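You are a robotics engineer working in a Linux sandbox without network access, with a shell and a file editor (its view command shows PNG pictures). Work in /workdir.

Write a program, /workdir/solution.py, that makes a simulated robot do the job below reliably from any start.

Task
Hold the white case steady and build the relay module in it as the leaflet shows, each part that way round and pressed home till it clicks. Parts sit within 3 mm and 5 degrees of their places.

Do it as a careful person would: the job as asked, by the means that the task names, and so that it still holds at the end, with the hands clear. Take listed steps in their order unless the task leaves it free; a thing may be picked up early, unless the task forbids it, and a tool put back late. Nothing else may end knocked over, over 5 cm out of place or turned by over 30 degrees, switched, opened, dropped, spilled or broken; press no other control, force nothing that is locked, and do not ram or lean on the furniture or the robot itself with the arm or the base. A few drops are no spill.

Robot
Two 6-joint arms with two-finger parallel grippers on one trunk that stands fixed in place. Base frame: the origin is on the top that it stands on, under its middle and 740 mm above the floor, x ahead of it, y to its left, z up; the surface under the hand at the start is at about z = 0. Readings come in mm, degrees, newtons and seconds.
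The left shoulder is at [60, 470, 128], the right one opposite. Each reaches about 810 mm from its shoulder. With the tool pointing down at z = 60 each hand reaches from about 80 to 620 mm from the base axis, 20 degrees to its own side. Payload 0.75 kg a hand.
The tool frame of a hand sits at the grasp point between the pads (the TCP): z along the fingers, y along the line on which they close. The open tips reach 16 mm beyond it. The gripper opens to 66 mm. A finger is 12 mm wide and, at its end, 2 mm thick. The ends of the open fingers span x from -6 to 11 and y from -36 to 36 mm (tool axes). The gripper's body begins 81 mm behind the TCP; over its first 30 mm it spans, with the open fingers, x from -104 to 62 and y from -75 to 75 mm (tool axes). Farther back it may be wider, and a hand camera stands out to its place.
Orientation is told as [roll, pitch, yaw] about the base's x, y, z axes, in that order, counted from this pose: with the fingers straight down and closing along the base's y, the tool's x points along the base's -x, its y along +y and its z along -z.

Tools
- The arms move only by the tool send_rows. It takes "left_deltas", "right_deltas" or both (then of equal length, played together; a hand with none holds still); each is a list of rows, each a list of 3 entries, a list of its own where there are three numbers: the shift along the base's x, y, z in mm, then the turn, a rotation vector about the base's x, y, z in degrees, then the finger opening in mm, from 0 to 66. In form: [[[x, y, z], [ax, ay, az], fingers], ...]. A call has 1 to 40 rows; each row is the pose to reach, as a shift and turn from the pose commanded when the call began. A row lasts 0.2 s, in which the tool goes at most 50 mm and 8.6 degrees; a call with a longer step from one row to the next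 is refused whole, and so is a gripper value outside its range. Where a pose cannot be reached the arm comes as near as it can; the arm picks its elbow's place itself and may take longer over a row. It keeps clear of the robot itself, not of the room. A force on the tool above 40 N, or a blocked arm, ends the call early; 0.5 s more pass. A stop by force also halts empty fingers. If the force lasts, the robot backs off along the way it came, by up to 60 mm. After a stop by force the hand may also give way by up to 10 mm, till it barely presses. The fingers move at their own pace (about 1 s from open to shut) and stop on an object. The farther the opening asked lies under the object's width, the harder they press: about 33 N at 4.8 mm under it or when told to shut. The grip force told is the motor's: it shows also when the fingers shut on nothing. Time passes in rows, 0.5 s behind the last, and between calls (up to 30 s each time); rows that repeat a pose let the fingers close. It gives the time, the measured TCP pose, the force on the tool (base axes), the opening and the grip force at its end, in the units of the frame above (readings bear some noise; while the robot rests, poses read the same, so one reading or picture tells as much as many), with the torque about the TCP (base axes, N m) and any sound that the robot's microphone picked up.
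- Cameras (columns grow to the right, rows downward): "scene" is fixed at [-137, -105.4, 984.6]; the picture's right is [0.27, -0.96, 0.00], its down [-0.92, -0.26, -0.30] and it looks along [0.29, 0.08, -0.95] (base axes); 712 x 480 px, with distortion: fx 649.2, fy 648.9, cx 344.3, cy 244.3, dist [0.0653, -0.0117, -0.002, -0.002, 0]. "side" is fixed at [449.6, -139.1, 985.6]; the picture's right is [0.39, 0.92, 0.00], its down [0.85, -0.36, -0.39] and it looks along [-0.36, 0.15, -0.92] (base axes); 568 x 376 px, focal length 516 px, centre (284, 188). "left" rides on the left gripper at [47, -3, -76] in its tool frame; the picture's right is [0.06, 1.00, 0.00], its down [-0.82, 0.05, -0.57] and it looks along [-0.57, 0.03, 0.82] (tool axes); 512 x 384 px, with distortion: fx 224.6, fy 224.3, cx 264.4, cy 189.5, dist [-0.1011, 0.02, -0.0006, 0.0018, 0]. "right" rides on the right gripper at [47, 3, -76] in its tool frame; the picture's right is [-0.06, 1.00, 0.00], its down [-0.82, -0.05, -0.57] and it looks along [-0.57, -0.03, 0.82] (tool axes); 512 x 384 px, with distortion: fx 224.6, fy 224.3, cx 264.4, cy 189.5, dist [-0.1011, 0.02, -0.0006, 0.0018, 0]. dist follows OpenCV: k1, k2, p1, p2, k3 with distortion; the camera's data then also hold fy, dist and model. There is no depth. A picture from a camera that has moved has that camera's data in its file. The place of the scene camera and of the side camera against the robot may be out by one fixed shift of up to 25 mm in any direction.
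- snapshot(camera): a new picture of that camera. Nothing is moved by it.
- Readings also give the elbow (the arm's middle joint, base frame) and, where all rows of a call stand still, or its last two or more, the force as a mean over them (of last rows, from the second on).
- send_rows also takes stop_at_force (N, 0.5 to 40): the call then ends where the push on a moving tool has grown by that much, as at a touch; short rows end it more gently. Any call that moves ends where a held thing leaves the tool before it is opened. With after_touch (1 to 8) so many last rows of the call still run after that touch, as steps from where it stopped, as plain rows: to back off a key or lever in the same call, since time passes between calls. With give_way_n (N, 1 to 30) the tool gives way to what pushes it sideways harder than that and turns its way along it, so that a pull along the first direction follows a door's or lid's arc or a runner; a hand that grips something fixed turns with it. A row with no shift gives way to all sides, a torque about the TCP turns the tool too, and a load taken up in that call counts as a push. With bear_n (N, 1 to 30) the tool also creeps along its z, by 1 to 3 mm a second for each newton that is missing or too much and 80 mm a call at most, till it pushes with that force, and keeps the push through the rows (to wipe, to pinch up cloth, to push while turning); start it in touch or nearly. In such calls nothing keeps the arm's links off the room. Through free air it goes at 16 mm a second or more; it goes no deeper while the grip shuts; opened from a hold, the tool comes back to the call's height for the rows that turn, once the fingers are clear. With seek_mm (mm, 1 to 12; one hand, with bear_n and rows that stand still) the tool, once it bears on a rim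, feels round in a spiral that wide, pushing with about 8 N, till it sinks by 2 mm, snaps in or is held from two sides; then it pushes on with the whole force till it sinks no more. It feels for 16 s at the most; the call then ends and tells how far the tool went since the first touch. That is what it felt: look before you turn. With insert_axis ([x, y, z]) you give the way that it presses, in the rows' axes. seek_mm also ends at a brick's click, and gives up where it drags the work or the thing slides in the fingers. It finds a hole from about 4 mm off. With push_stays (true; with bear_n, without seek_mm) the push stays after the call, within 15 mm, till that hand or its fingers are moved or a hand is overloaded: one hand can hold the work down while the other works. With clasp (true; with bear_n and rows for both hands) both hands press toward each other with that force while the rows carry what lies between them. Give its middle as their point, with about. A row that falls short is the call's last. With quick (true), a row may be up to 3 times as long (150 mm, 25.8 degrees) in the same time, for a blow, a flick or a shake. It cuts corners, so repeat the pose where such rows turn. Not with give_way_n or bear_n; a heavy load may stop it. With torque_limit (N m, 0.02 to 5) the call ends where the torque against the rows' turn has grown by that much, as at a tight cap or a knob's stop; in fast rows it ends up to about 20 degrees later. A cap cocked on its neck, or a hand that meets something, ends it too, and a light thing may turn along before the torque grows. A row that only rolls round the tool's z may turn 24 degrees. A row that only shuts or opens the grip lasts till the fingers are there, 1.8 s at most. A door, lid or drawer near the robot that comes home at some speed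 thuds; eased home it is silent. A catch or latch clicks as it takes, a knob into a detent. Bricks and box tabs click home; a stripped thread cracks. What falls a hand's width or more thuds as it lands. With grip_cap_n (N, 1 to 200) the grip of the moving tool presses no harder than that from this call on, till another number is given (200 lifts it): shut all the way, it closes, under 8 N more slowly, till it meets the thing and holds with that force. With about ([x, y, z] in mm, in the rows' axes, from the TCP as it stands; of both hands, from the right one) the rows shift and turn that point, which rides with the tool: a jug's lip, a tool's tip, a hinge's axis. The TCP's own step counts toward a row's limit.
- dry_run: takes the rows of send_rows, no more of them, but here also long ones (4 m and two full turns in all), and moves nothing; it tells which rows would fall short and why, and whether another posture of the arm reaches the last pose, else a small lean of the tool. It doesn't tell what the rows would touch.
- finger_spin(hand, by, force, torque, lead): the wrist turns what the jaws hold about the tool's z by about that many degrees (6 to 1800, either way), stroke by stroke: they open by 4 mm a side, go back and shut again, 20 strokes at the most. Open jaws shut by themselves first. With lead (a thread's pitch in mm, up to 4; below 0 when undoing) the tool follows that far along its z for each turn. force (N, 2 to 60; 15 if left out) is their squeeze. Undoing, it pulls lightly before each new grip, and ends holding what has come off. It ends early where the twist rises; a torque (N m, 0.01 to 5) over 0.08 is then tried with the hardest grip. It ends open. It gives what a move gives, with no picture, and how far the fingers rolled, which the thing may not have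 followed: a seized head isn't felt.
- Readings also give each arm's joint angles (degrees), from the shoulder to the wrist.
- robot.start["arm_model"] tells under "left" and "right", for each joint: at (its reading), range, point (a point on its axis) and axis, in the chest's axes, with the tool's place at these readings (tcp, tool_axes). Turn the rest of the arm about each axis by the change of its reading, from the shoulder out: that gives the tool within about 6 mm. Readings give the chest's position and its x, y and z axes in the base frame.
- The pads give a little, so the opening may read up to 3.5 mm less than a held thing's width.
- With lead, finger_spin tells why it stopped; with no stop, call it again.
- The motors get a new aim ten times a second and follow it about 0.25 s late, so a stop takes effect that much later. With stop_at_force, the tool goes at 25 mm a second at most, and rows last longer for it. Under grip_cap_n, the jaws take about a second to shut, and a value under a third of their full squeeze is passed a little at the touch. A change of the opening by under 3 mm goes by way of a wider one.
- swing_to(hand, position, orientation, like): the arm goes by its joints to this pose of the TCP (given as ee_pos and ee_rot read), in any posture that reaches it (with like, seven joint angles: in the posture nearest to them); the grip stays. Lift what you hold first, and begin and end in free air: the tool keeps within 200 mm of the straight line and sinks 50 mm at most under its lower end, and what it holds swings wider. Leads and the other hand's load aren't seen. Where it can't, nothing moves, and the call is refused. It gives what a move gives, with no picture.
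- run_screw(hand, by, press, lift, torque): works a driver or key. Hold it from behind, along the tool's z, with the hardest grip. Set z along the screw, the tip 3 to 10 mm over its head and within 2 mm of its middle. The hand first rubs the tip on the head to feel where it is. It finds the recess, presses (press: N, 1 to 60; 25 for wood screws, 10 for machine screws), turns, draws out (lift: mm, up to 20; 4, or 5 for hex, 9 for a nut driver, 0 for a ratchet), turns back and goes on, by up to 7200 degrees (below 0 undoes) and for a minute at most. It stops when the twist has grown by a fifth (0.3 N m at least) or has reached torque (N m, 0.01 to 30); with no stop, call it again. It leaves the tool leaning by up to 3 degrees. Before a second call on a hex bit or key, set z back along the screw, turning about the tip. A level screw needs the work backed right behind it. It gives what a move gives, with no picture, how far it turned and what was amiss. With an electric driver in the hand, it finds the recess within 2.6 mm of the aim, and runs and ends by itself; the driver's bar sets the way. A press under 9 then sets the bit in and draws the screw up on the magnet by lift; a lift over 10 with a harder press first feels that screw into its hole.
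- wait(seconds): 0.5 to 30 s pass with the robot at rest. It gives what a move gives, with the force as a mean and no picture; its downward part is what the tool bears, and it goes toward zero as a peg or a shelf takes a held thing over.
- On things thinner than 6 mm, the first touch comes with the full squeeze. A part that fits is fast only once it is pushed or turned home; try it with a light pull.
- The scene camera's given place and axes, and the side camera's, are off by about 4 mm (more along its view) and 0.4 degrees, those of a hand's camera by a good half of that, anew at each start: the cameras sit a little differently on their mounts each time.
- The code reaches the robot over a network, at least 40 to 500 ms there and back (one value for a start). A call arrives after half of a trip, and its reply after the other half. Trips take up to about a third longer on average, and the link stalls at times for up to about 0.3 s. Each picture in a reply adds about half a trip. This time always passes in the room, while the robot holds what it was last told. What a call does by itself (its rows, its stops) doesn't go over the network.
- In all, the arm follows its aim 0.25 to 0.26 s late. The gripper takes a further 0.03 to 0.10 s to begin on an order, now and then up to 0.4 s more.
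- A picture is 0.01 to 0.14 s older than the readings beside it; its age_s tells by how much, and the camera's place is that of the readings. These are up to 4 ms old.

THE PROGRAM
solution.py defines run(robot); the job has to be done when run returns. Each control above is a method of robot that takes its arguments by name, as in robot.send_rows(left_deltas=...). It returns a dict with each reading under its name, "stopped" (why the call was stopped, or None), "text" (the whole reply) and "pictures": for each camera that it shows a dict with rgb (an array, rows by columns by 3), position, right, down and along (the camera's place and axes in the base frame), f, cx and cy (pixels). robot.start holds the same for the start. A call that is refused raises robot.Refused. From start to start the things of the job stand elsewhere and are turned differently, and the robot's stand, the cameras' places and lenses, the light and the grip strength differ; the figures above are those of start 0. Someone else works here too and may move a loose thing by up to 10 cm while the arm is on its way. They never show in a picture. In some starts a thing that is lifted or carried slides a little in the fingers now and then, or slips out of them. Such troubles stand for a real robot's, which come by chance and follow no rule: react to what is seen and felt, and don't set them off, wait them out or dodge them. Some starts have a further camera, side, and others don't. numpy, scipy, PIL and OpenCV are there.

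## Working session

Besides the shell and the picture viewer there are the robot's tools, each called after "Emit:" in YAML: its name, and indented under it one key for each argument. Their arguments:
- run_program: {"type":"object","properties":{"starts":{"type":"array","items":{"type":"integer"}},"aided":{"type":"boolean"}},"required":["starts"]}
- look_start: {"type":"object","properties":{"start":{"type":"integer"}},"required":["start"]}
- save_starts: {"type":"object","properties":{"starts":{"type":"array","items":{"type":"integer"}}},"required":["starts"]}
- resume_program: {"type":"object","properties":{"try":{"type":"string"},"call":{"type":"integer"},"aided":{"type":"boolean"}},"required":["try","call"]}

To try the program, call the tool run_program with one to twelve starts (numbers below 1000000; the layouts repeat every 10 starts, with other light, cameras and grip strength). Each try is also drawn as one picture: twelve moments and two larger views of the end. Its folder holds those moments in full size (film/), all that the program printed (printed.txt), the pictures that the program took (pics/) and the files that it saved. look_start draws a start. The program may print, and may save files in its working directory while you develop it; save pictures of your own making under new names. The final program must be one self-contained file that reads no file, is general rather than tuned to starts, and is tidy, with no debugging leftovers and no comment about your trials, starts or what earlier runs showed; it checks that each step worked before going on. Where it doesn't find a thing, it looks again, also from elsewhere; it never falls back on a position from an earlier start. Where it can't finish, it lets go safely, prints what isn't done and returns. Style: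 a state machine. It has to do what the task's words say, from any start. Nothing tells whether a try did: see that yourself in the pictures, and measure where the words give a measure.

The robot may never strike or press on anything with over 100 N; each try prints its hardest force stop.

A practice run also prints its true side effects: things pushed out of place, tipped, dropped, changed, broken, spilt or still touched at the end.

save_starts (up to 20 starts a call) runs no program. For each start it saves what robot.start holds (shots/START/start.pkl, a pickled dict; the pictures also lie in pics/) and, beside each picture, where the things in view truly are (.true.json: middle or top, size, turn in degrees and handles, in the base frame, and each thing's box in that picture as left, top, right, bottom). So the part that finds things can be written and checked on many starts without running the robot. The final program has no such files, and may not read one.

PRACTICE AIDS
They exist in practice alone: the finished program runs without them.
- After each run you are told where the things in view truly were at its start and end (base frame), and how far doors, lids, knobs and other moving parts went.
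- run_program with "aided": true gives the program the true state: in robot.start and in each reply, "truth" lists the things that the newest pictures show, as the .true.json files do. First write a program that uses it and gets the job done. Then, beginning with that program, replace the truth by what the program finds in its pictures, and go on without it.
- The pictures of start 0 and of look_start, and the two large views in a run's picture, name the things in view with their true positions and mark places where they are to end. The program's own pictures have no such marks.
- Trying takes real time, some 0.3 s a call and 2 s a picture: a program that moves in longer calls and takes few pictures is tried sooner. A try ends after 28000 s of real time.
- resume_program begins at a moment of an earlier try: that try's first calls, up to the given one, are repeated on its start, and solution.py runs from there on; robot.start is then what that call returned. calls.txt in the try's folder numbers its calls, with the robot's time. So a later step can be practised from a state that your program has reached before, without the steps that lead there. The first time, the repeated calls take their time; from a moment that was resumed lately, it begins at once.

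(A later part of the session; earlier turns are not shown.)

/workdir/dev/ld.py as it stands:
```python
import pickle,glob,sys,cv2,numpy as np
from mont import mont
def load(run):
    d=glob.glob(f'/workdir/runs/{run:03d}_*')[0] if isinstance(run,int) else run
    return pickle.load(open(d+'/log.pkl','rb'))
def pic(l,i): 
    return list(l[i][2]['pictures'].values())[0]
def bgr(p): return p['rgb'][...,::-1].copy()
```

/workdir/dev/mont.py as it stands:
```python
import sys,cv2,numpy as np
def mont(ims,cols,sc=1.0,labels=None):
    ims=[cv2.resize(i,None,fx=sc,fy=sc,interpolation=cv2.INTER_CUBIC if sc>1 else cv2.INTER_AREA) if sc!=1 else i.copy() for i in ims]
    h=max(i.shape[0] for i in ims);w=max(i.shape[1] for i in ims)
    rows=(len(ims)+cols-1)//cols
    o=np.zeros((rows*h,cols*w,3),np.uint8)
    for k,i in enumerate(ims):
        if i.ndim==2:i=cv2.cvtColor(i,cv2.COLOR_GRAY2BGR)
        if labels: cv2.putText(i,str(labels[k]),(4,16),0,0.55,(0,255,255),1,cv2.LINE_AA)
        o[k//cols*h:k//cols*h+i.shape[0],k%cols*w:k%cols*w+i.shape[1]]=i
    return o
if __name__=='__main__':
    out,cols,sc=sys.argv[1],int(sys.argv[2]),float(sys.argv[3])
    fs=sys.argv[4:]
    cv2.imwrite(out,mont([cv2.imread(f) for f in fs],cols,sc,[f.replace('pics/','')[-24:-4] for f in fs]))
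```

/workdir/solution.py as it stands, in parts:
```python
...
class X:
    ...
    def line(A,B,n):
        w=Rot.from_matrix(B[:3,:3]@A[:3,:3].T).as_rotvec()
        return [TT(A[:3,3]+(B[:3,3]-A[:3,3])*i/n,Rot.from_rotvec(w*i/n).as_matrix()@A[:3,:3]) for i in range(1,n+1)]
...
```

View /workdir/v/a.png

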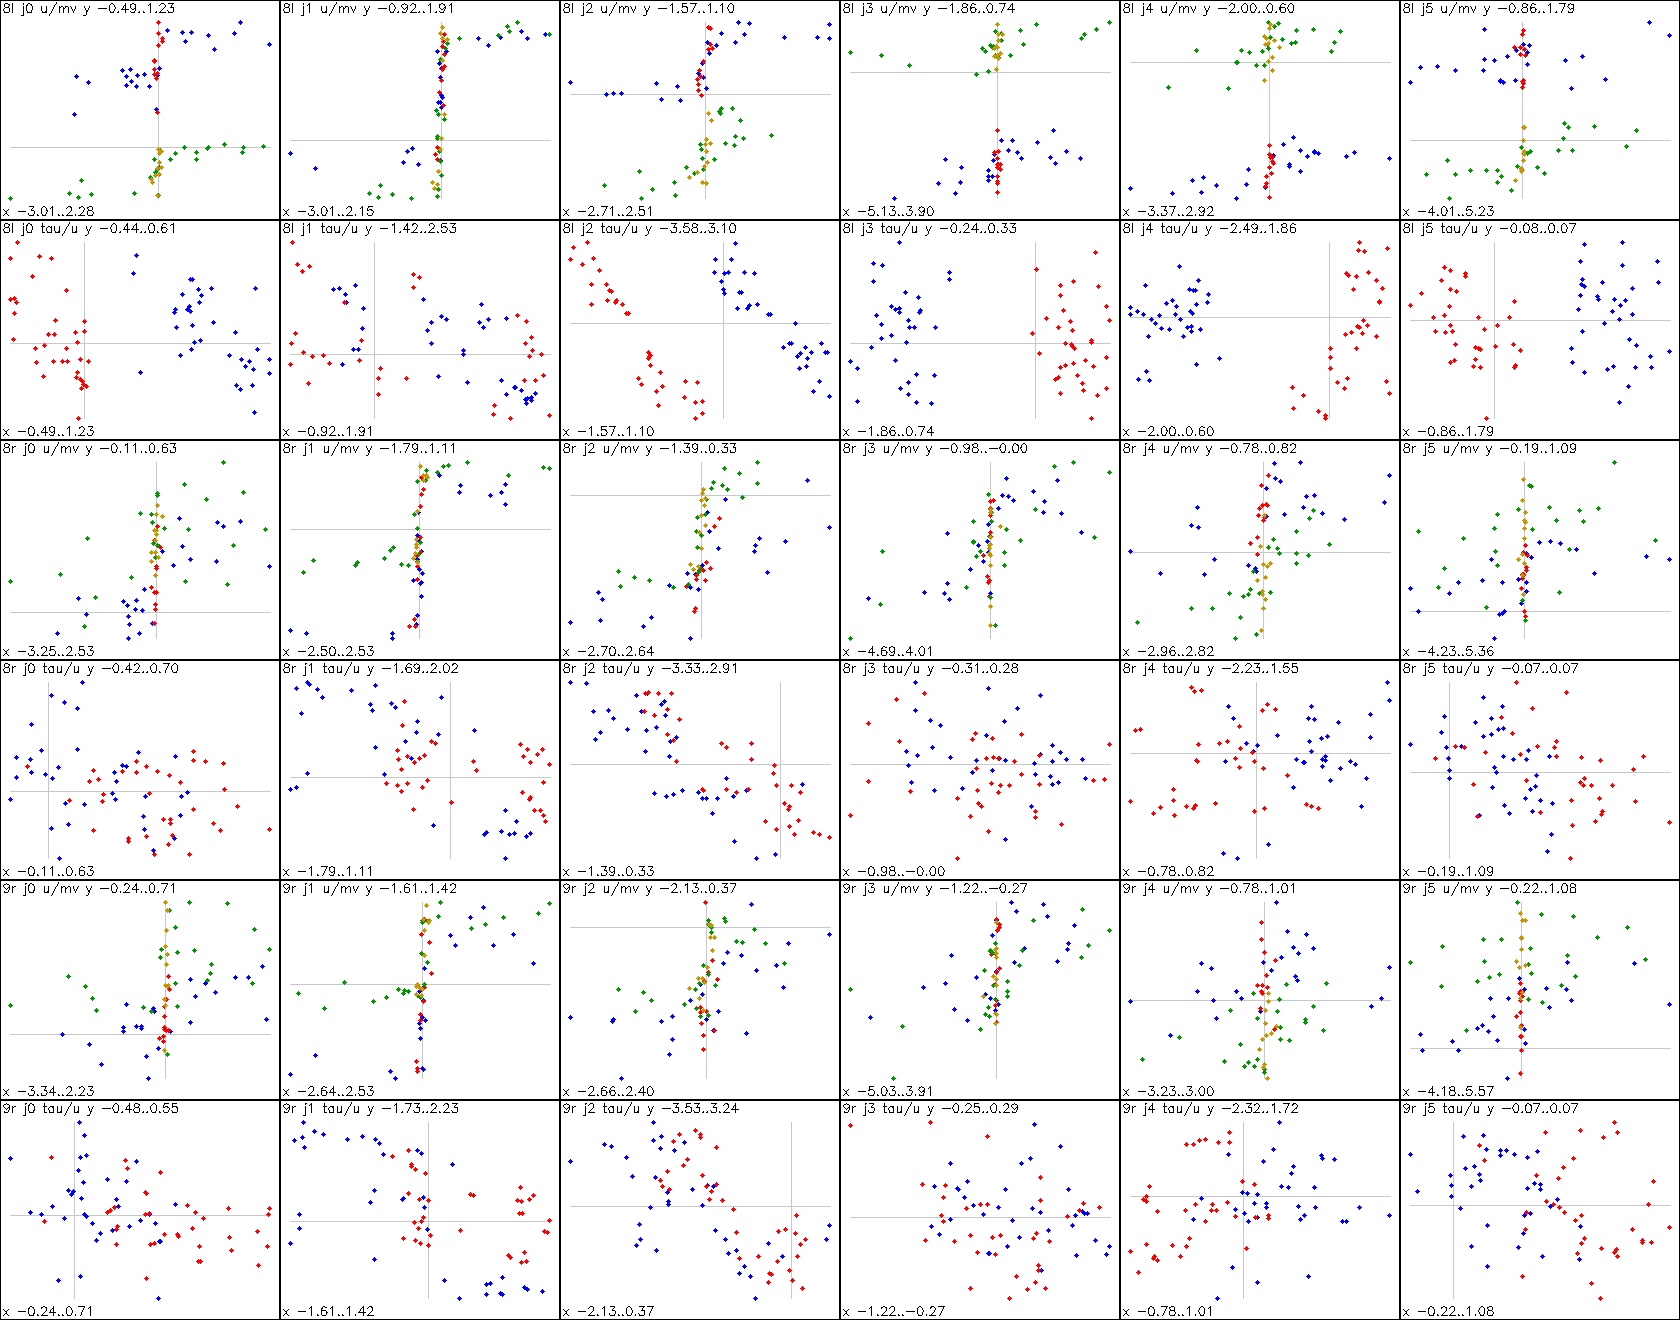

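```bash
mkdir -p /workdir/src; cd /workdir/src; cat > a_geom.py <<'E'
import cv2
import numpy as np
from scipy.spatial import ConvexHull
from scipy.spatial.transform import Rotation

# ----------------------------------------------------------------------------
# Poses: 4 x 4 matrices in mm; angles in degrees.
# ----------------------------------------------------------------------------


def shift(x=0.0, y=0.0, z=0.0):
    pose = np.eye(4)
    pose[:3, 3] = x, y, z
    return pose


def turn(x=0.0, y=0.0, z=0.0):
    pose = np.eye(4)
    pose[:3, :3] = cv2.Rodrigues(np.radians([float(x), float(y), float(z)]))[0]
    return pose


def inverse(pose):
    back = np.eye(4)
    back[:3, :3] = pose[:3, :3].T
    back[:3, 3] = -pose[:3, :3].T @ pose[:3, 3]
    return back


def apply(pose, points):
    return np.asarray(points, float) @ pose[:3, :3].T + pose[:3, 3]


def from_twist(twist):
    """The pose of a shift and a rotation vector, given as six numbers."""
    return shift(*twist[:3]) @ turn(*twist[3:])


def to_twist(pose):
    return np.r_[pose[:3, 3], Rotation.from_matrix(pose[:3, :3]).as_rotvec(degrees=True)]


def step_between(start, end):
    """Shift and turn from one pose to another, in the axes they are given in."""
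    angles = Rotation.from_matrix(end[:3, :3] @ start[:3, :3].T).as_rotvec(degrees=True)
    return np.r_[end[:3, 3] - start[:3, 3], angles]


def stepped(pose, step):
    return shift(*(pose[:3, 3] + step[:3])) @ turn(*step[3:]) @ shift(*-pose[:3, 3]) @ pose


def yaw_of(pose):
    return np.degrees(np.arctan2(pose[1, 0], pose[0, 0]))


def tilt_of(pose):
    return np.degrees(np.arccos(np.clip(pose[2, 2], -1, 1)))


def upright(x, y, z, yaw):
    return shift(x, y, z) @ turn(z=yaw)


def norm(vector):
    return float(np.linalg.norm(vector))


E
cat > b_solid.py <<'E'
# ----------------------------------------------------------------------------
# Solid models: convex pieces with a colour each, which rays can be cast at.
# ----------------------------------------------------------------------------

COLOURS = {
    'table': (122, 154, 178), 'white': (228, 228, 226), 'key': (222, 70, 56),
    'pcb': (44, 106, 62), 'header': (74, 160, 80), 'socket': (60, 58, 62),
    'hole': (30, 30, 32), 'fins': (215, 215, 220), 'hood': (184, 186, 192),
    'band': (44, 96, 186), 'ink': (55, 55, 58), 'tray': (62, 61, 66),
    'orange': (226, 122, 38), 'blue': (44, 86, 180), 'silver': (175, 176, 182),
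    'red': (170, 40, 36), 'yellow': (216, 184, 40), 'label': (225, 225, 228),
    'gold': (200, 160, 70), 'black': (48, 47, 52), 'screen': (150, 178, 145),
    'plug': (74, 165, 84), 'screw': (150, 150, 150), 'finger': (30, 31, 33),
}
NAMES = list(COLOURS)
PALETTE = np.array([COLOURS[name] for name in NAMES], np.float32)
SIDE_SHADE = 0.62
MAX_PLANES = 10


def prism(outline, z0, z1, colour):
    """A convex, counter-clockwise outline raised from z0 to z1."""
    outline = np.array(outline, float)
    after = np.roll(outline, -1, axis=0)
    normals = (after - outline)[:, ::-1] * [1, -1]
    normals /= np.linalg.norm(normals, axis=1, keepdims=True)
    planes = [[0, 0, 1, z1], [0, 0, -1, -z0]]
    planes += [[n[0], n[1], 0, n @ p] for n, p in zip(normals, outline)]
    edges = [[[*p, z1], [*q, z1]] for p, q in zip(outline, after)]
    if z1 - z0 > 0.5:
        edges += [[[*p, z0], [*q, z0]] for p, q in zip(outline, after)]
        edges += [[[*p, z0], [*p, z1]] for p in outline]
    return np.array(planes, float), np.array(edges, float), colour


def box(x0, x1, y0, y1, z0, z1, colour):
    (x0, x1), (y0, y1) = sorted((x0, x1)), sorted((y0, y1))
    return prism([(x0, y0), (x1, y0), (x1, y1), (x0, y1)], z0, z1, colour)


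def patch(x0, x1, y0, y1, z, colour):
    return box(x0, x1, y0, y1, z, z + 0.05, colour)


def dot(x, y, radius, z, colour):
    angles = np.radians(np.arange(8) * 45 + 22.5)
    return prism(np.c_[x + radius * np.cos(angles), y + radius * np.sin(angles)], z, z + 0.05, colour)


def hull(points, colour):
    """The convex hull of points; its edges are those between its faces."""
    points = np.array(points, float)
    shape = ConvexHull(points)
    planes = np.unique((shape.equations * [1, 1, 1, -1]).round(5), axis=0)
    on_plane = np.abs(points @ planes[:, :3].T - planes[:, 3]) < 0.01
    edges = [[points[i], points[j]] for i in shape.vertices for j in shape.vertices
             if i < j and (on_plane[i] & on_plane[j]).sum() >= 2]
    return planes, np.array(edges), colour


class Shape:
    """Convex pieces, with their edges cut into short lengths."""

    def __init__(self, pieces, spacing=5.0):
        self.planes = np.zeros((len(pieces), MAX_PLANES, 4), np.float32)
        self.planes[:, :, 3] = 1
        for k, (planes, _, _) in enumerate(pieces):
            self.planes[k, :len(planes)] = planes
        self.colours = np.array([NAMES.index(colour) for _, _, colour in pieces])
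        self.edges = np.concatenate([edges for _, edges, _ in pieces])
        spans = self.edges[:, 1] - self.edges[:, 0]
        counts = np.maximum(1, np.round(np.linalg.norm(spans, axis=1) / spacing)).astype(int)
        self.edge_of = np.repeat(np.arange(len(counts)), counts)
        self.along = np.concatenate([(np.arange(n) + 0.5) / n for n in counts])
        self.points = self.edges[self.edge_of, 0] + spans[self.edge_of] * self.along[:, None]
        self.halves = (spans / counts[:, None] / 2)[self.edge_of]
        corners = self.edges.reshape(-1, 3)
        self.low, self.high = corners.min(axis=0), corners.max(axis=0)
        self.middle = (self.low + self.high) / 2


def cast(bodies, origin, rays):
    """First hits of rays on (shape, pose) pairs: depth, colour number and normal."""
    depth = np.full(len(rays), np.inf, np.float32)
    colour = np.full(len(rays), NAMES.index('table'))
    normal = np.zeros((len(rays), 3), np.float32)
    for shape, pose in bodies:
        start = apply(inverse(pose), origin).astype(np.float32)
        local = (rays @ pose[:3, :3]).astype(np.float32) + np.float32(1e-9)
        low, high = (shape.low - 0.1 - start) / local, (shape.high + 0.1 - start) / local
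        near = np.flatnonzero(np.minimum(low, high).max(axis=1) < np.maximum(low, high).min(axis=1))
        if not len(near):
            continue
        planes = shape.planes.transpose(1, 0, 2)
        slope = planes[:, :, :3] @ local[near].T + np.float32(1e-12)
        reach = (planes[:, :, 3] - planes[:, :, :3] @ start)[:, :, None] / slope
        entries = np.where(slope < 0, reach, -np.inf)
        enter, leave = entries.max(axis=0), np.where(slope > 0, reach, np.inf).min(axis=0)
        enter = np.where((enter < leave) & (enter > 0), enter, np.inf)
        piece, index = enter.argmin(axis=0), np.arange(len(near))
        closer = enter[piece, index] < depth[near]
        piece, index = piece[closer], index[closer]
        face = entries[:, piece, index].argmax(axis=0)
        depth[near[index]] = enter[piece, index]
        colour[near[index]] = shape.colours[piece]
        normal[near[index]] = shape.planes[piece, face, :3] @ pose[:3, :3].T
    return depth, colour, normal


E
cat > d_view.py <<'E'
# ----------------------------------------------------------------------------
# Seeing: fitting a model's edges to a picture gives its pose in the camera.
# ----------------------------------------------------------------------------


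class View:
    """One picture with its lens. All model poses in it are in the camera's frame."""

    def __init__(self, picture):
        self.rgb = np.asarray(picture['rgb'], np.float32)
        self.smooth = cv2.GaussianBlur(self.rgb, (0, 0), 0.7)
        self.size = np.array(self.rgb.shape[1::-1])
        self.focal = np.array([picture['f'], picture.get('fy', picture['f'])])
        self.centre = np.array([picture['cx'], picture['cy']]) - PIXEL_ORIGIN
        self.dist = np.array(picture.get('dist', np.zeros(5)), float)
        axes = np.array([picture['right'], picture['down'], picture['along']], float).T
        self.pose = shift(*picture['position'])
        self.pose[:3, :3] = Rotation.from_matrix(axes).as_matrix()
        self.fingers = []

    def project(self, points):
        depth = np.maximum(points[..., 2], 1.0)
        x, y = points[..., 0] / depth, points[..., 1] / depth
        k1, k2, p1, p2, k3 = self.dist[:5]
        r2 = np.minimum(x * x + y * y, 4.0)
        gain = 1 + r2 * (k1 + r2 * (k2 + r2 * k3))
        u = x * gain + 2 * p1 * x * y + p2 * (r2 + 2 * x * x)
        v = y * gain + 2 * p2 * x * y + p1 * (r2 + 2 * y * y)
        return np.stack([u, v], axis=-1) * self.focal + self.centre

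    def inside(self, pixels, margin=2):
        return ((pixels > margin) & (pixels < self.size - 1 - margin)).all(axis=-1)

    def sample(self, pixels):
        flat = pixels.reshape(len(pixels), -1, 2).astype(np.float32)
        found = cv2.remap(self.smooth, flat[..., 0], flat[..., 1], cv2.INTER_LINEAR,
                          borderMode=cv2.BORDER_REPLICATE)
        return found.reshape(*pixels.shape[:-1], 3)


def unit(vectors):
    return vectors / np.maximum(np.linalg.norm(vectors, axis=-1, keepdims=True), 1e-9)


class Edges:
    """The lengths of edge that a group of bodies should show, and the contrast across each."""

    def __init__(self, view, group, pose, others, up):
        bodies = [(shape, pose @ place) for shape, place in group] + list(others)
        points = np.concatenate([apply(place, shape.points) for shape, place in group])
        halves = np.concatenate([shape.halves @ place[:3, :3].T for shape, place in group])
        seen, half = apply(pose, points), halves @ pose[:3, :3].T
        span = view.project(seen + half) - view.project(seen - half)
        keep = np.flatnonzero(view.inside(view.project(seen), 4) & (seen[:, 2] > 20)
                              & (np.linalg.norm(span, axis=1) > 1.5))
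        distance = np.linalg.norm(seen[keep], axis=1)
        keep = keep[cast(bodies + view.fingers, np.zeros(3), unit(seen[keep]))[0] > distance - 0.6]
        rays, across = unit(seen[keep]), unit(np.cross(seen[keep], half[keep]))
        aside = across * 1.3 / view.focal[0]
        _, colour, normal = cast(bodies + view.fingers, np.zeros(3), np.r_[rays + aside, rays - aside])
        level = np.where(normal.any(axis=1), np.abs(normal @ up), 1.0)
        shade = np.log(PALETTE[colour] * (SIDE_SHADE + (1 - SIDE_SHADE) * level)[:, None] + 15)
        n = len(keep)
        contrast = shade[:n] - shade[n:]
        same = colour[:n] == colour[n:]
        flat = same & (np.abs((normal[:n] * normal[n:]).sum(axis=1)) > 0.9)
        own = NAMES.index('finger') in group[0][0].colours
        at_finger = (colour[:n] == NAMES.index('finger')) | (colour[n:] == NAMES.index('finger'))
        good = ~flat & (~same if own else ~at_finger)
        self.index = keep[good]
        self.points, self.halves = points[self.index], halves[self.index]
        self.across = across[good] @ pose[:3, :3]
        self.contrast, self.same = contrast[good], same[good]
        self.colours = np.c_[colour[:n], colour[n:]][good]
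        self.length = np.linalg.norm(span[self.index], axis=1)

    def measure(self, view, pose, reach):
        """Samples the picture across each length: how much each offset looks like that edge."""
        seen, half = apply(pose, self.points), self.halves @ pose[:3, :3].T
        self.pixels = view.project(seen)
        span = (view.project(seen + half) - view.project(seen - half)) / 2
        self.normals = unit(span)[:, ::-1] * [1, -1]
        towards = view.project(seen + 0.1 * self.across @ pose[:3, :3].T) - self.pixels
        self.normals *= np.sign((towards * self.normals).sum(axis=1))[:, None]
        offsets, taps = np.arange(-reach - 2, reach + 3), np.linspace(-0.75, 0.75, 5)
        grid = (self.pixels[:, None, None] + self.normals[:, None, None] * offsets[:, None, None]
                + span[:, None, None] * taps[:, None])
        profile = view.sample(grid).mean(axis=2)
        rise = profile[:, 2:] - profile[:, :-2]
        relative = rise / ((profile[:, 2:] + profile[:, :-2]) / 2 + 25)
        brightness = self.contrast.mean(axis=1)
        hue = self.contrast - brightness[:, None]
        sure = np.where(self.same, 0.0, np.clip(np.abs(brightness) / 0.5, 0, 1))
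        light = relative.mean(axis=2) * np.where(brightness < 0, -1, 1)[:, None]
        wrong_way = np.where(self.same, 0.7, 0.6 - 1.1 * sure)[:, None]
        tint = (relative * unit(hue)[:, None]).sum(axis=2)
        tinted = np.clip(np.linalg.norm(hue, axis=1) / 0.3, 0, 1)[:, None]
        response = (np.where(light > 0, light, -light * wrong_way) * (1 - 0.6 * tinted * (1 - sure[:, None]))
                    + 1.5 * tinted * tint)
        peak = (response[:, 1:-1] > response[:, :-2]) & (response[:, 1:-1] >= response[:, 2:])
        self.strength = np.clip((response[:, 1:-1] - 0.02) / 0.12, 0, 1)
        self.strength *= view.inside(grid[:, 2:-2, 2], 1)
        rival = cv2.dilate(response.astype(np.float32), np.ones((1, 9), np.uint8))[:, 1:-1]
        self.peaks = self.strength * peak * np.clip(response[:, 1:-1] / np.maximum(rival, 1e-6), 0, 1)
        steep = np.linalg.norm(rise, axis=2)
        self.spots = offsets[2:-2] + summit(response)
        near = np.abs(summit(steep, 1.5))
        self.spots = np.where(near < 1.3, offsets[2:-2] + summit(steep, 1.5), self.spots)
        self.reach = reach

    def offsets(self, view, pose):
        return ((view.project(apply(pose, self.points)) - self.pixels) * self.normals).sum(axis=1)

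    def slopes(self, view, pose, pivot):
        """Change of each offset with a twist of the group about a frame of its own."""
        base = self.offsets(view, pose)
        nudged = [pose @ pivot @ from_twist(0.01 * axis) @ inverse(pivot) for axis in np.eye(6)]
        return base, np.stack([self.offsets(view, p) - base for p in nudged], axis=1) / 0.01

    def match(self, offsets, blur):
        """For each length, the residual to the edges found near it, and a weight."""
        gaps = self.spots - offsets[:, None]
        odds = self.peaks * np.exp(-0.5 * (gaps / blur) ** 2)
        total = odds.sum(axis=1)
        return (odds * gaps).sum(axis=1) / (total + 1e-9), total / (total + 0.25)


def summit(values, limit=0.5):
    """Sub-sample place of the top of a parabola through each three neighbours."""
    bend = 2 * values[:, 1:-1] - values[:, :-2] - values[:, 2:]
    place = 0.5 * (values[:, 2:] - values[:, :-2]) / np.maximum(bend, 1e-6)
    return np.where(bend > 0, np.clip(place, -limit, limit), limit)


class Fit:
    def __init__(self, pose, support=0.0, count=0, spread=None, edges=None):
        self.pose, self.support, self.count, self.edges = pose, support, count, edges
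        self.spread = np.full(6, np.inf) if spread is None else spread


def fit(view, group, guess, doubt, others=(), pivot=None, up=None, reach=10):
    """Refines the pose of a rigid group of bodies in the camera's frame.

    doubt: how far off the guess may be (mm and degrees, in the pivot's axes).
    """
    pivot = shift(*group[0][0].middle) if pivot is None else pivot
    up = guess[:3, 2] if up is None else up
    doubt, twist = np.array(doubt, float), np.zeros(6)

    def posed(values):
        return guess @ pivot @ from_twist(values) @ inverse(pivot)

    rounds = ((reach, (2.5, 1.8, 1.4)), (5, (1.4, 1.1, 0.9)), (3, (0.9, 0.8, 0.8)))
    for number, (span, blurs) in enumerate(rounds):
        if number < 2:
            edges = Edges(view, group, posed(twist), others, up)
            if len(edges.points) < 8:
                return Fit(guess)
            worth = np.clip(edges.length / 8, 0.3, 1) * np.where(edges.same, 0.5, 1)
        edges.measure(view, posed(twist), span)
        if number == 0 and reach > 4:
            twist = best_start(edges, edges.slopes(view, guess, pivot)[1], doubt, worth)
        for blur in blurs:
            offsets, slopes = edges.slopes(view, posed(twist), pivot)
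            residual, weight = edges.match(offsets, blur)
            weighted = slopes.T * (weight * worth / EDGE_NOISE ** 2)
            information = weighted @ slopes + np.diag(doubt ** -2.0)
            twist = twist + np.linalg.solve(information, weighted @ residual - twist / doubt ** 2)
    edges.residual, edges.weight = edges.match(edges.offsets(view, posed(twist)), 0.8)
    support = float((edges.weight * worth).sum() / worth.sum() / 0.8)
    spread = np.sqrt(np.diag(np.linalg.inv(information)))
    return Fit(posed(twist), support, len(worth), spread, edges)


def best_start(edges, slopes, doubt, worth):
    """The twist that lays most edges on the picture's, by sampling ever nearer the best ones."""
    random = np.random.default_rng(0)
    rows = np.arange(len(worth))[:, None]
    field = np.pad(edges.peaks, ((0, 0), (1, 1))).astype(np.float32)
    best, scale = np.zeros((1, 6)), 1.0
    for count, width in ((2500, 1.6), (900, 1.3), (500, 1.0)):
        trials = np.r_[best, best[random.integers(len(best), size=count)]
                       + random.normal(size=(count, 6)) * doubt * scale]
        soft = np.minimum(cv2.GaussianBlur(field, (9, 1), width) * 2.5 * width, 1) * worth[:, None]
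        soft[:, [0, -1]] = 0
        columns = np.clip(np.rint(slopes @ trials.T).astype(int) + edges.reach + 1, 0, field.shape[1] - 1)
        score = soft[rows, columns].sum(axis=0) / worth.sum() - 0.004 * ((trials / doubt) ** 2).sum(axis=1)
        best, scale = trials[np.argsort(-score)[:12]], scale * 0.35
    return best[0]


PIXEL_ORIGIN = 0.0
EDGE_NOISE = 1.0
E
cd ../dev; cat > dims.py <<'E'
D=dict(
 pcb_t=1.6,pcb_x=76.5,pcb_y=42.5,cham=11.,
 s_z=9.6,sl0=-72.5,sl1=-2.,sl_y=16.,rp0=-62.7,rpp=17.1,rp_w=4.85,rp_l=11.3,
 sr0=18.,sr1=71.5,sr_y=17.5,c_x=28.,c_w=5.9,c_l=13.3,r_x=47.3,r_w=2.6,r_l=14.,f_x=64.2,f_w=3.6,f_l=8.,p_z=3.,
 hs_x=7.5,hs_w=7.,hs_y=20.,hs_z=32.,hs_c=2.,fin=1.6,
 h_x0=-36.,h_x1=36.,h_w=13.5,h_y0=29.,h_y1=42.5,h_z=15.,hp_w=10.,hp_z0=4.,hp_z1=12.,hp_y=34.,
 case_x=80.,case_y=46.,in_x=77.,in_y=43.,ear_x=102.,ear_y=12.,floor=2.,rib_z=6.,rib_x=71.,rib_y=3.,led_y0=37.,led_y1=43.,led_x=77.,key=10.,hole_x=91.,hole_r=3.,
 hood_x=76.5,hood_y=28.,hood_z=48.,b0=-72.,b1=-55.5,v0=-45.,v1=-8.6,vy=0.,vp=4.,vw=.8,w0=20.8,w1=53.5,wy=10.,wz=42.,
 tray_x=100.,tray_y=52.,tray_z=12.,
 rel_w=6.35,rel_l=14.5,rel_h=32.,rel_f=7.,rel_fw=4.5,rel_fl=11.,
 con_w=8.,con_l=16.,con_h=29.,con_f=7.,con_fw=5.5,con_fl=13.,con_lw=5.5,con_ll=13.,
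 rad_w=6.5,rad_l=16.,rad_h=33.,rad_f=7.,rad_fw=2.2,rad_fl=13.5,rad_lw=5.,rad_l0=-15.,rad_l1=4.,rad_d=10.,rad_r=3.,
 fus_w=6.,fus_l=11.,fus_h=28.,fus_f=7.,fus_fw=3.2,fus_fl=7.6,
 dis_x=26.,dis_y=19.,dis_h=19.,dis_f=7.,dis_fx=16.,dis_fy=9.5,sc_x=21.,sc_y0=-3.,sc_y1=15.,bt_x=14.,bt_y=-11.,bt_r=3.5,
 pl_w=11.,pl_h=13.,pl_b=-13.,pl_m=5.,pl_n=13.,pl_nw=9.5,pl_z0=2.5,pl_z1=10.5,pl_sy=-7.,pl_sp=5.,pl_sr=1.7,
 t_r0=-72.,t_rp=48.,t_ry=30.,t_my=-30.,t_rad=-75.,t_con=-31.,t_fus=7.,t_dis=67.,t_z=5.,
)
E
cat > models.py <<'E'
def pocket_block(x0,x1,hy,z0,z1,zf,pockets,colour,floor=None):
    out=[];x=x0
    for cx,w,l in pockets:
        out+=[box(x,cx-w,-hy,hy,z0,z1,colour),box(cx-w,cx+w,l,hy,z0,z1,colour),box(cx-w,cx+w,-hy,-l,z0,z1,colour),box(cx-w,cx+w,-l,l,z0,zf,floor or colour)];x=cx+w
    return out+[box(x,x1,-hy,hy,z0,z1,colour)]
def pieces(name,D):
    class d:pass
    d.__dict__;d=type('d',(),D)
    if name=='board':
        X,Y,c,t=d.pcb_x,d.pcb_y,d.cham,d.pcb_t
        P=[prism([(-X,-Y),(X,-Y),(X,Y),(-X+c,Y),(-X,Y-c)],0,t,'pcb')]
        P+=pocket_block(d.sl0,d.sl1,d.sl_y,t,d.s_z,d.p_z,[(d.rp0+k*d.rpp,d.rp_w,d.rp_l) for k in range(4)],'socket')
        P+=pocket_block(d.sr0,d.sr1,d.sr_y,t,d.s_z,d.p_z,[(d.c_x,d.c_w,d.c_l),(d.r_x,d.r_w,d.r_l),(d.f_x,d.f_w,d.f_l)],'socket')
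        P+=[box(d.hs_x-d.hs_c,d.hs_x+d.hs_c,-d.hs_y,d.hs_y,t,d.hs_z,'fins')]
        for y in np.linspace(-d.hs_y+d.fin/2,d.hs_y-d.fin/2,8):P+=[box(d.hs_x-d.hs_w,d.hs_x+d.hs_w,y-d.fin/2,y+d.fin/2,t,d.hs_z,'fins')]
        for x in (d.h_x0,d.h_x1):
            for s in (-1,1):
                P+=[box(x-d.h_w,x+d.h_w,s*d.h_y0,s*d.hp_y,t,d.h_z,'header'),
                    box(x-d.h_w,x+d.h_w,s*d.hp_y,s*d.h_y1,d.hp_z1,d.h_z,'header'),box(x-d.h_w,x+d.h_w,s*d.hp_y,s*d.h_y1,t,d.hp_z0,'header'),
                    box(x-d.h_w,x-d.hp_w,s*d.hp_y,s*d.h_y1,d.hp_z0,d.hp_z1,'header'),box(x+d.h_w,x+d.hp_w,s*d.hp_y,s*d.h_y1,d.hp_z0,d.hp_z1,'header')]
        return P
    if name=='case':
        X,Y,x,y=d.case_x,d.case_y,d.in_x,d.in_y
        P=[box(-x,x,-y,y,0,d.floor,'white'),box(-d.rib_x,d.rib_x,-d.rib_y,d.rib_y,d.floor,d.rib_z,'white')]
        for s in(-1,1):
            P+=[box(-X,X,s*y,s*Y,0,14,'white'),box(s*x,s*X,-y,y,0,14,'white'),box(s*X,s*d.ear_x,-d.ear_y,d.ear_y,0,14,'white'),dot(s*d.hole_x,0,d.hole_r,14,'hole'),box(-d.led_x,d.led_x,s*d.led_y0,s*d.led_y1,d.floor,d.rib_z,'white')]
        return P+[prism([(-x,y),(-x,y-d.key),(-x+d.key,y)],d.floor,14,'key')]
    if name=='hood':
        X,Y,Z=d.hood_x,d.hood_y,d.hood_z
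        P=pocket_block(-X,X,Y,0,Z,d.wz,[((d.w0+d.w1)/2,(d.w1-d.w0)/2,d.wy)],'hood')
        return P+[patch(d.b0,d.b1,-Y+.1,Y-.1,Z,'band')]+[patch(d.v0,d.v1,d.vy+k*d.vp-d.vw,d.vy+k*d.vp+d.vw,Z,'ink') for k in range(6)]
    if name=='tray':return [box(-d.tray_x,d.tray_x,-d.tray_y,d.tray_y,0,d.tray_z,'tray')]
    def part(k,c):
        g=lambda n:D[k+'_'+n]
        return [box(-g('w'),g('w'),-g('l'),g('l'),g('f'),g('h'),c),box(-g('fw'),g('fw'),-g('fl'),g('fl'),0,g('f'),c)]
    if name in('orange','blue'):return part('rel',name)
    if name=='fuse':return part('fus','yellow')
    if name=='converter':return part('con','silver')+[patch(-d.con_lw,d.con_lw,-d.con_ll,d.con_ll,d.con_h,'label')]
    if name=='radio':return part('rad','red')+[patch(-d.rad_lw,d.rad_lw,d.rad_l0,d.rad_l1,d.rad_h,'label'),dot(0,d.rad_d,d.rad_r,d.rad_h+.5,'gold')]
    if name=='display':
        return [box(-d.dis_x,d.dis_x,-d.dis_y,d.dis_y,d.dis_f,d.dis_h,'black'),box(-d.dis_fx,d.dis_fx,-d.dis_fy,d.dis_fy,0,d.dis_f,'black'),patch(-d.sc_x,d.sc_x,d.sc_y0,d.sc_y1,d.dis_h,'screen')]+[dot(k*d.bt_x,d.bt_y,d.bt_r,d.dis_h+.5,'label') for k in(-1,0,1)]
    if name=='plug':
        return [box(-d.pl_w,d.pl_w,d.pl_b,d.pl_m,0,d.pl_h,'plug'),box(-d.pl_nw,d.pl_nw,d.pl_m,d.pl_n,d.pl_z0,d.pl_z1,'plug')]+[dot(k*d.pl_sp,d.pl_sy,d.pl_sr,d.pl_h,'screw') for k in(-1.5,-.5,.5,1.5)]
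def layout(name,D):
    d=type('d',(),D)
    if name=='kit':
        return [('tray',shift())]+[(c,shift(d.t_r0+k*d.t_rp,d.t_ry,d.t_z)) for k,c in enumerate(('orange','blue','blue','orange'))]+[(n,shift(x,d.t_my,d.t_z)) for n,x in(('radio',d.t_rad),('converter',d.t_con),('fuse',d.t_fus),('display',d.t_dis))]
    return [(name,shift())]
E
cat > vz.py <<'E'
import os,sys,json,time
from ld import *
for f in ('src/a_geom.py','src/b_solid.py','src/d_view.py','dev/dims.py','dev/models.py'):exec(open('/workdir/'+f).read())
if os.path.exists('/workdir/dev/dims.json'):D.update(json.load(open('/workdir/dev/dims.json')))
np.set_printoptions(precision=2,suppress=True,linewidth=170)
def group(name,D=D):return [(Shape(pieces(n,D),5 if n in('board','case','hood','tray') else 3.5),T) for n,T in layout(name,D)]
def overlay(view,fits,sc=2,crop=True,gamma=.75):
    o=cv2.resize((255*(view.rgb[...,::-1]/255)**gamma).astype(np.uint8),None,fx=sc,fy=sc,interpolation=cv2.INTER_CUBIC);al=[]
    for f in fits:
        e=f.edges
        if e is None:continue
        a=view.project(apply(f.pose,e.points-e.halves*.5));b=view.project(apply(f.pose,e.points+e.halves*.5));al.append(a)
        for p,q,w in zip(a,b,e.weight):
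            cv2.line(o,tuple(np.round(((p+.5)*sc-.5)*16).astype(int)),tuple(np.round(((q+.5)*sc-.5)*16).astype(int)),(0,255,255) if w>.45 else (0,0,255),1,cv2.LINE_AA,4)
    if crop and al:
        a=np.concatenate(al);lo=np.maximum(a.min(0)-12,0)*sc;hi=(a.max(0)+12)*sc;o=o[int(lo[1]):int(hi[1]),int(lo[0]):int(hi[0])]
    return o
def truth_pose(t):
    n=t['name'];c=t['centre']
    return upright(c[0],c[1],t['foot_top_z'][0],t['yaw'])
E
python3 - <<'E'
from vz import *
s,l=load(4);T={t['name']:truth_pose(t) for t in s['truth']}
ims=[]
for name,key,ii in(('board','green relay board',(2,4,8,12)),('hood','grey module hood',(17,21)),('case','white module case',(24,26,28))):
    g=group(name)
    for i in ii:
        v=View(pic(l,i));g0=inverse(v.pose)@T[key];t=time.time()
        f=fit(v,g,g0,[8,8,4,3,3,3],reach=30);f=fit(v,g,f.pose,[3,3,3,3,3,3])
        print(name,i,round(f.support,2),f.count,step_between(v.pose,T[key]@inverse(f.pose)),f.spread,round(time.time()-t,2))
        ims.append(overlay(v,[f],2))
cv2.imwrite('../v/a.png',mont(ims,3))
E
```

```text
board 2 0.72 661 [-6.2  -5.88  6.45 -0.1   0.22  0.12] [0.1  0.09 0.22 0.29 0.2  0.08] 0.14
board 4 0.7 554 [-3.98 -5.1   6.35 -0.09  0.18  0.02] [0.12 0.08 0.24 0.27 0.24 0.1 ] 0.09
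board 8 0.71 663 [-4.44 -8.73  5.89 -0.52 -0.26 -0.42] [0.09 0.07 0.2  0.26 0.19 0.07] 0.1
board 12 0.73 443 [-4.46 -8.63  2.81  0.22 -0.2  -0.25] [0.12 0.07 0.24 0.25 0.21 0.1 ] 0.07
hood 17 0.95 302 [ 0.25 -2.42  6.71  0.27  0.08  0.02] [0.11 0.1  0.29 0.24 0.33 0.11] 0.04
hood 21 0.83 230 [-0.7  -3.7   3.61  0.78 -0.59 -0.22] [0.19 0.42 0.38 1.09 0.52 0.14] 0.03
case 24 0.73 439 [-0.79 -2.48  8.28 -0.55  1.28 -0.54] [0.24 0.07 0.17 0.25 0.26 0.08] 0.06
case 26 0.82 308 [ 1.61 -4.48  7.63 -0.12  1.33 -0.43] [0.26 0.1  0.32 0.5  0.34 0.15] 0.05
case 28 0.91 304 [-1.6  -3.12  6.21 -1.22 -0.36 -0.38] [0.56 0.11 0.23 0.58 0.33 0.1 ] 0.04
```

View /workdir/v/a.png

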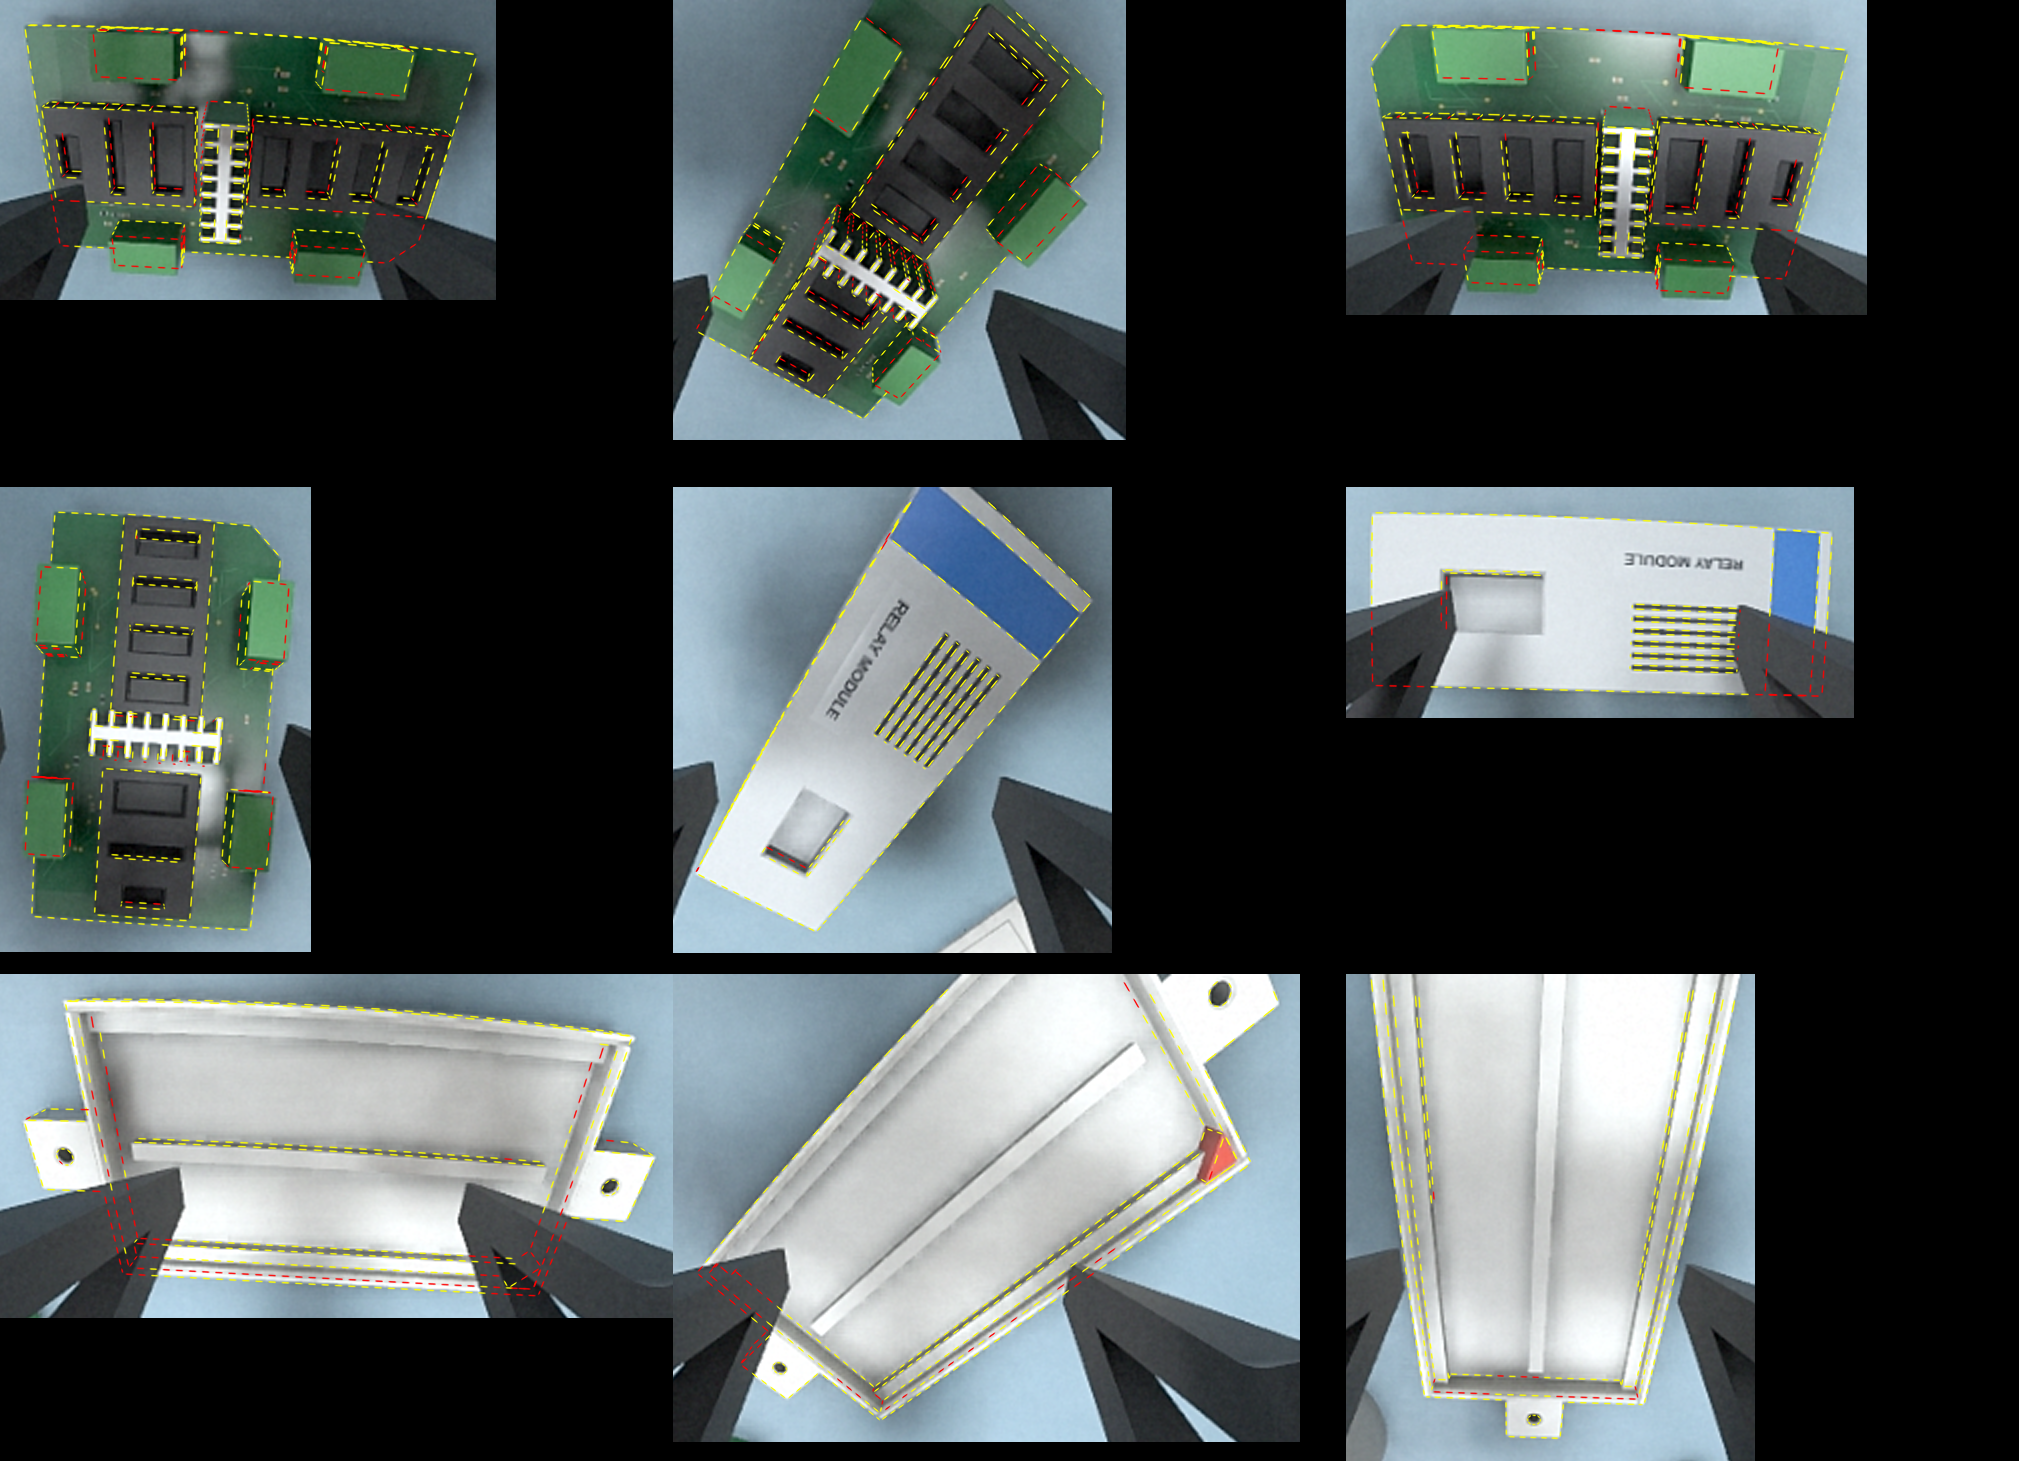

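```bash
cd /workdir/dev; python3 - <<'E'
from vz import *
for s in range(20):
    d=pickle.load(open(f'../shots/{s}/start.pkl','rb'));o=[]
    for c in('left','right'):
        g=d['pictures'][c]['rgb'].astype(np.float32).mean(2)
        a=cv2.GaussianBlur(g,(0,0),.6);b=cv2.GaussianBlur(g,(0,0),2.)
        G=lambda x:np.hypot(cv2.Sobel(x,-1,1,0),cv2.Sobel(x,-1,0,1))
        A,B=G(a)[130:330],G(b)[130:330];m=B>np.percentile(B,99)
        o.append(f'{c} sharp {np.median(cv2.dilate(A,np.ones((3,3)))[m]/B[m]):.2f} noise {np.median(np.abs(g-b)[:100])*1.5:.1f} mean {g[:100].mean():.0f}')
    print(s,*o)
E
```

```text
0 left sharp 2.28 noise 1.5 mean 142 right sharp 2.23 noise 0.8 mean 145
1 left sharp 2.14 noise 2.1 mean 101 right sharp 2.27 noise 1.7 mean 138
2 left sharp 2.33 noise 1.0 mean 114 right sharp 2.16 noise 2.0 mean 120
3 left sharp 2.22 noise 1.8 mean 110 right sharp 2.18 noise 1.1 mean 116
4 left sharp 2.27 noise 1.1 mean 102 right sharp 2.05 noise 0.9 mean 128
5 left sharp 2.19 noise 1.1 mean 145 right sharp 2.22 noise 2.2 mean 142
6 left sharp 2.42 noise 1.5 mean 114 right sharp 2.04 noise 2.4 mean 134
7 left sharp 2.10 noise 2.1 mean 124 right sharp 2.25 noise 1.6 mean 132
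8 left sharp 2.19 noise 2.4 mean 98 right sharp 2.32 noise 1.3 mean 114
9 left sharp 2.47 noise 1.7 mean 120 right sharp 1.93 noise 2.0 mean 103
10 left sharp 2.18 noise 1.3 mean 121 right sharp 1.89 noise 2.3 mean 116
11 left sharp 2.52 noise 1.2 mean 118 right sharp 1.85 noise 1.5 mean 134
12 left sharp 1.86 noise 1.1 mean 116 right sharp 2.16 noise 2.9 mean 122
13 left sharp 2.33 noise 2.1 mean 104 right sharp 1.87 noise 1.8 mean 106
14 left sharp 2.44 noise 1.9 mean 110 right sharp 1.96 noise 2.3 mean 117
15 left sharp 2.07 noise 1.3 mean 109 right sharp 1.92 noise 1.6 mean 159
16 left sharp 2.40 noise 1.1 mean 106 right sharp 2.38 noise 1.8 mean 94
17 left sharp 2.33 noise 1.6 mean 110 right sharp 2.39 noise 1.0 mean 140
18 left sharp 2.20 noise 1.7 mean 104 right sharp 2.33 noise 1.3 mean 109
19 left sharp 1.99 noise 2.3 mean 99 right sharp 2.21 noise 0.8 mean 98
```

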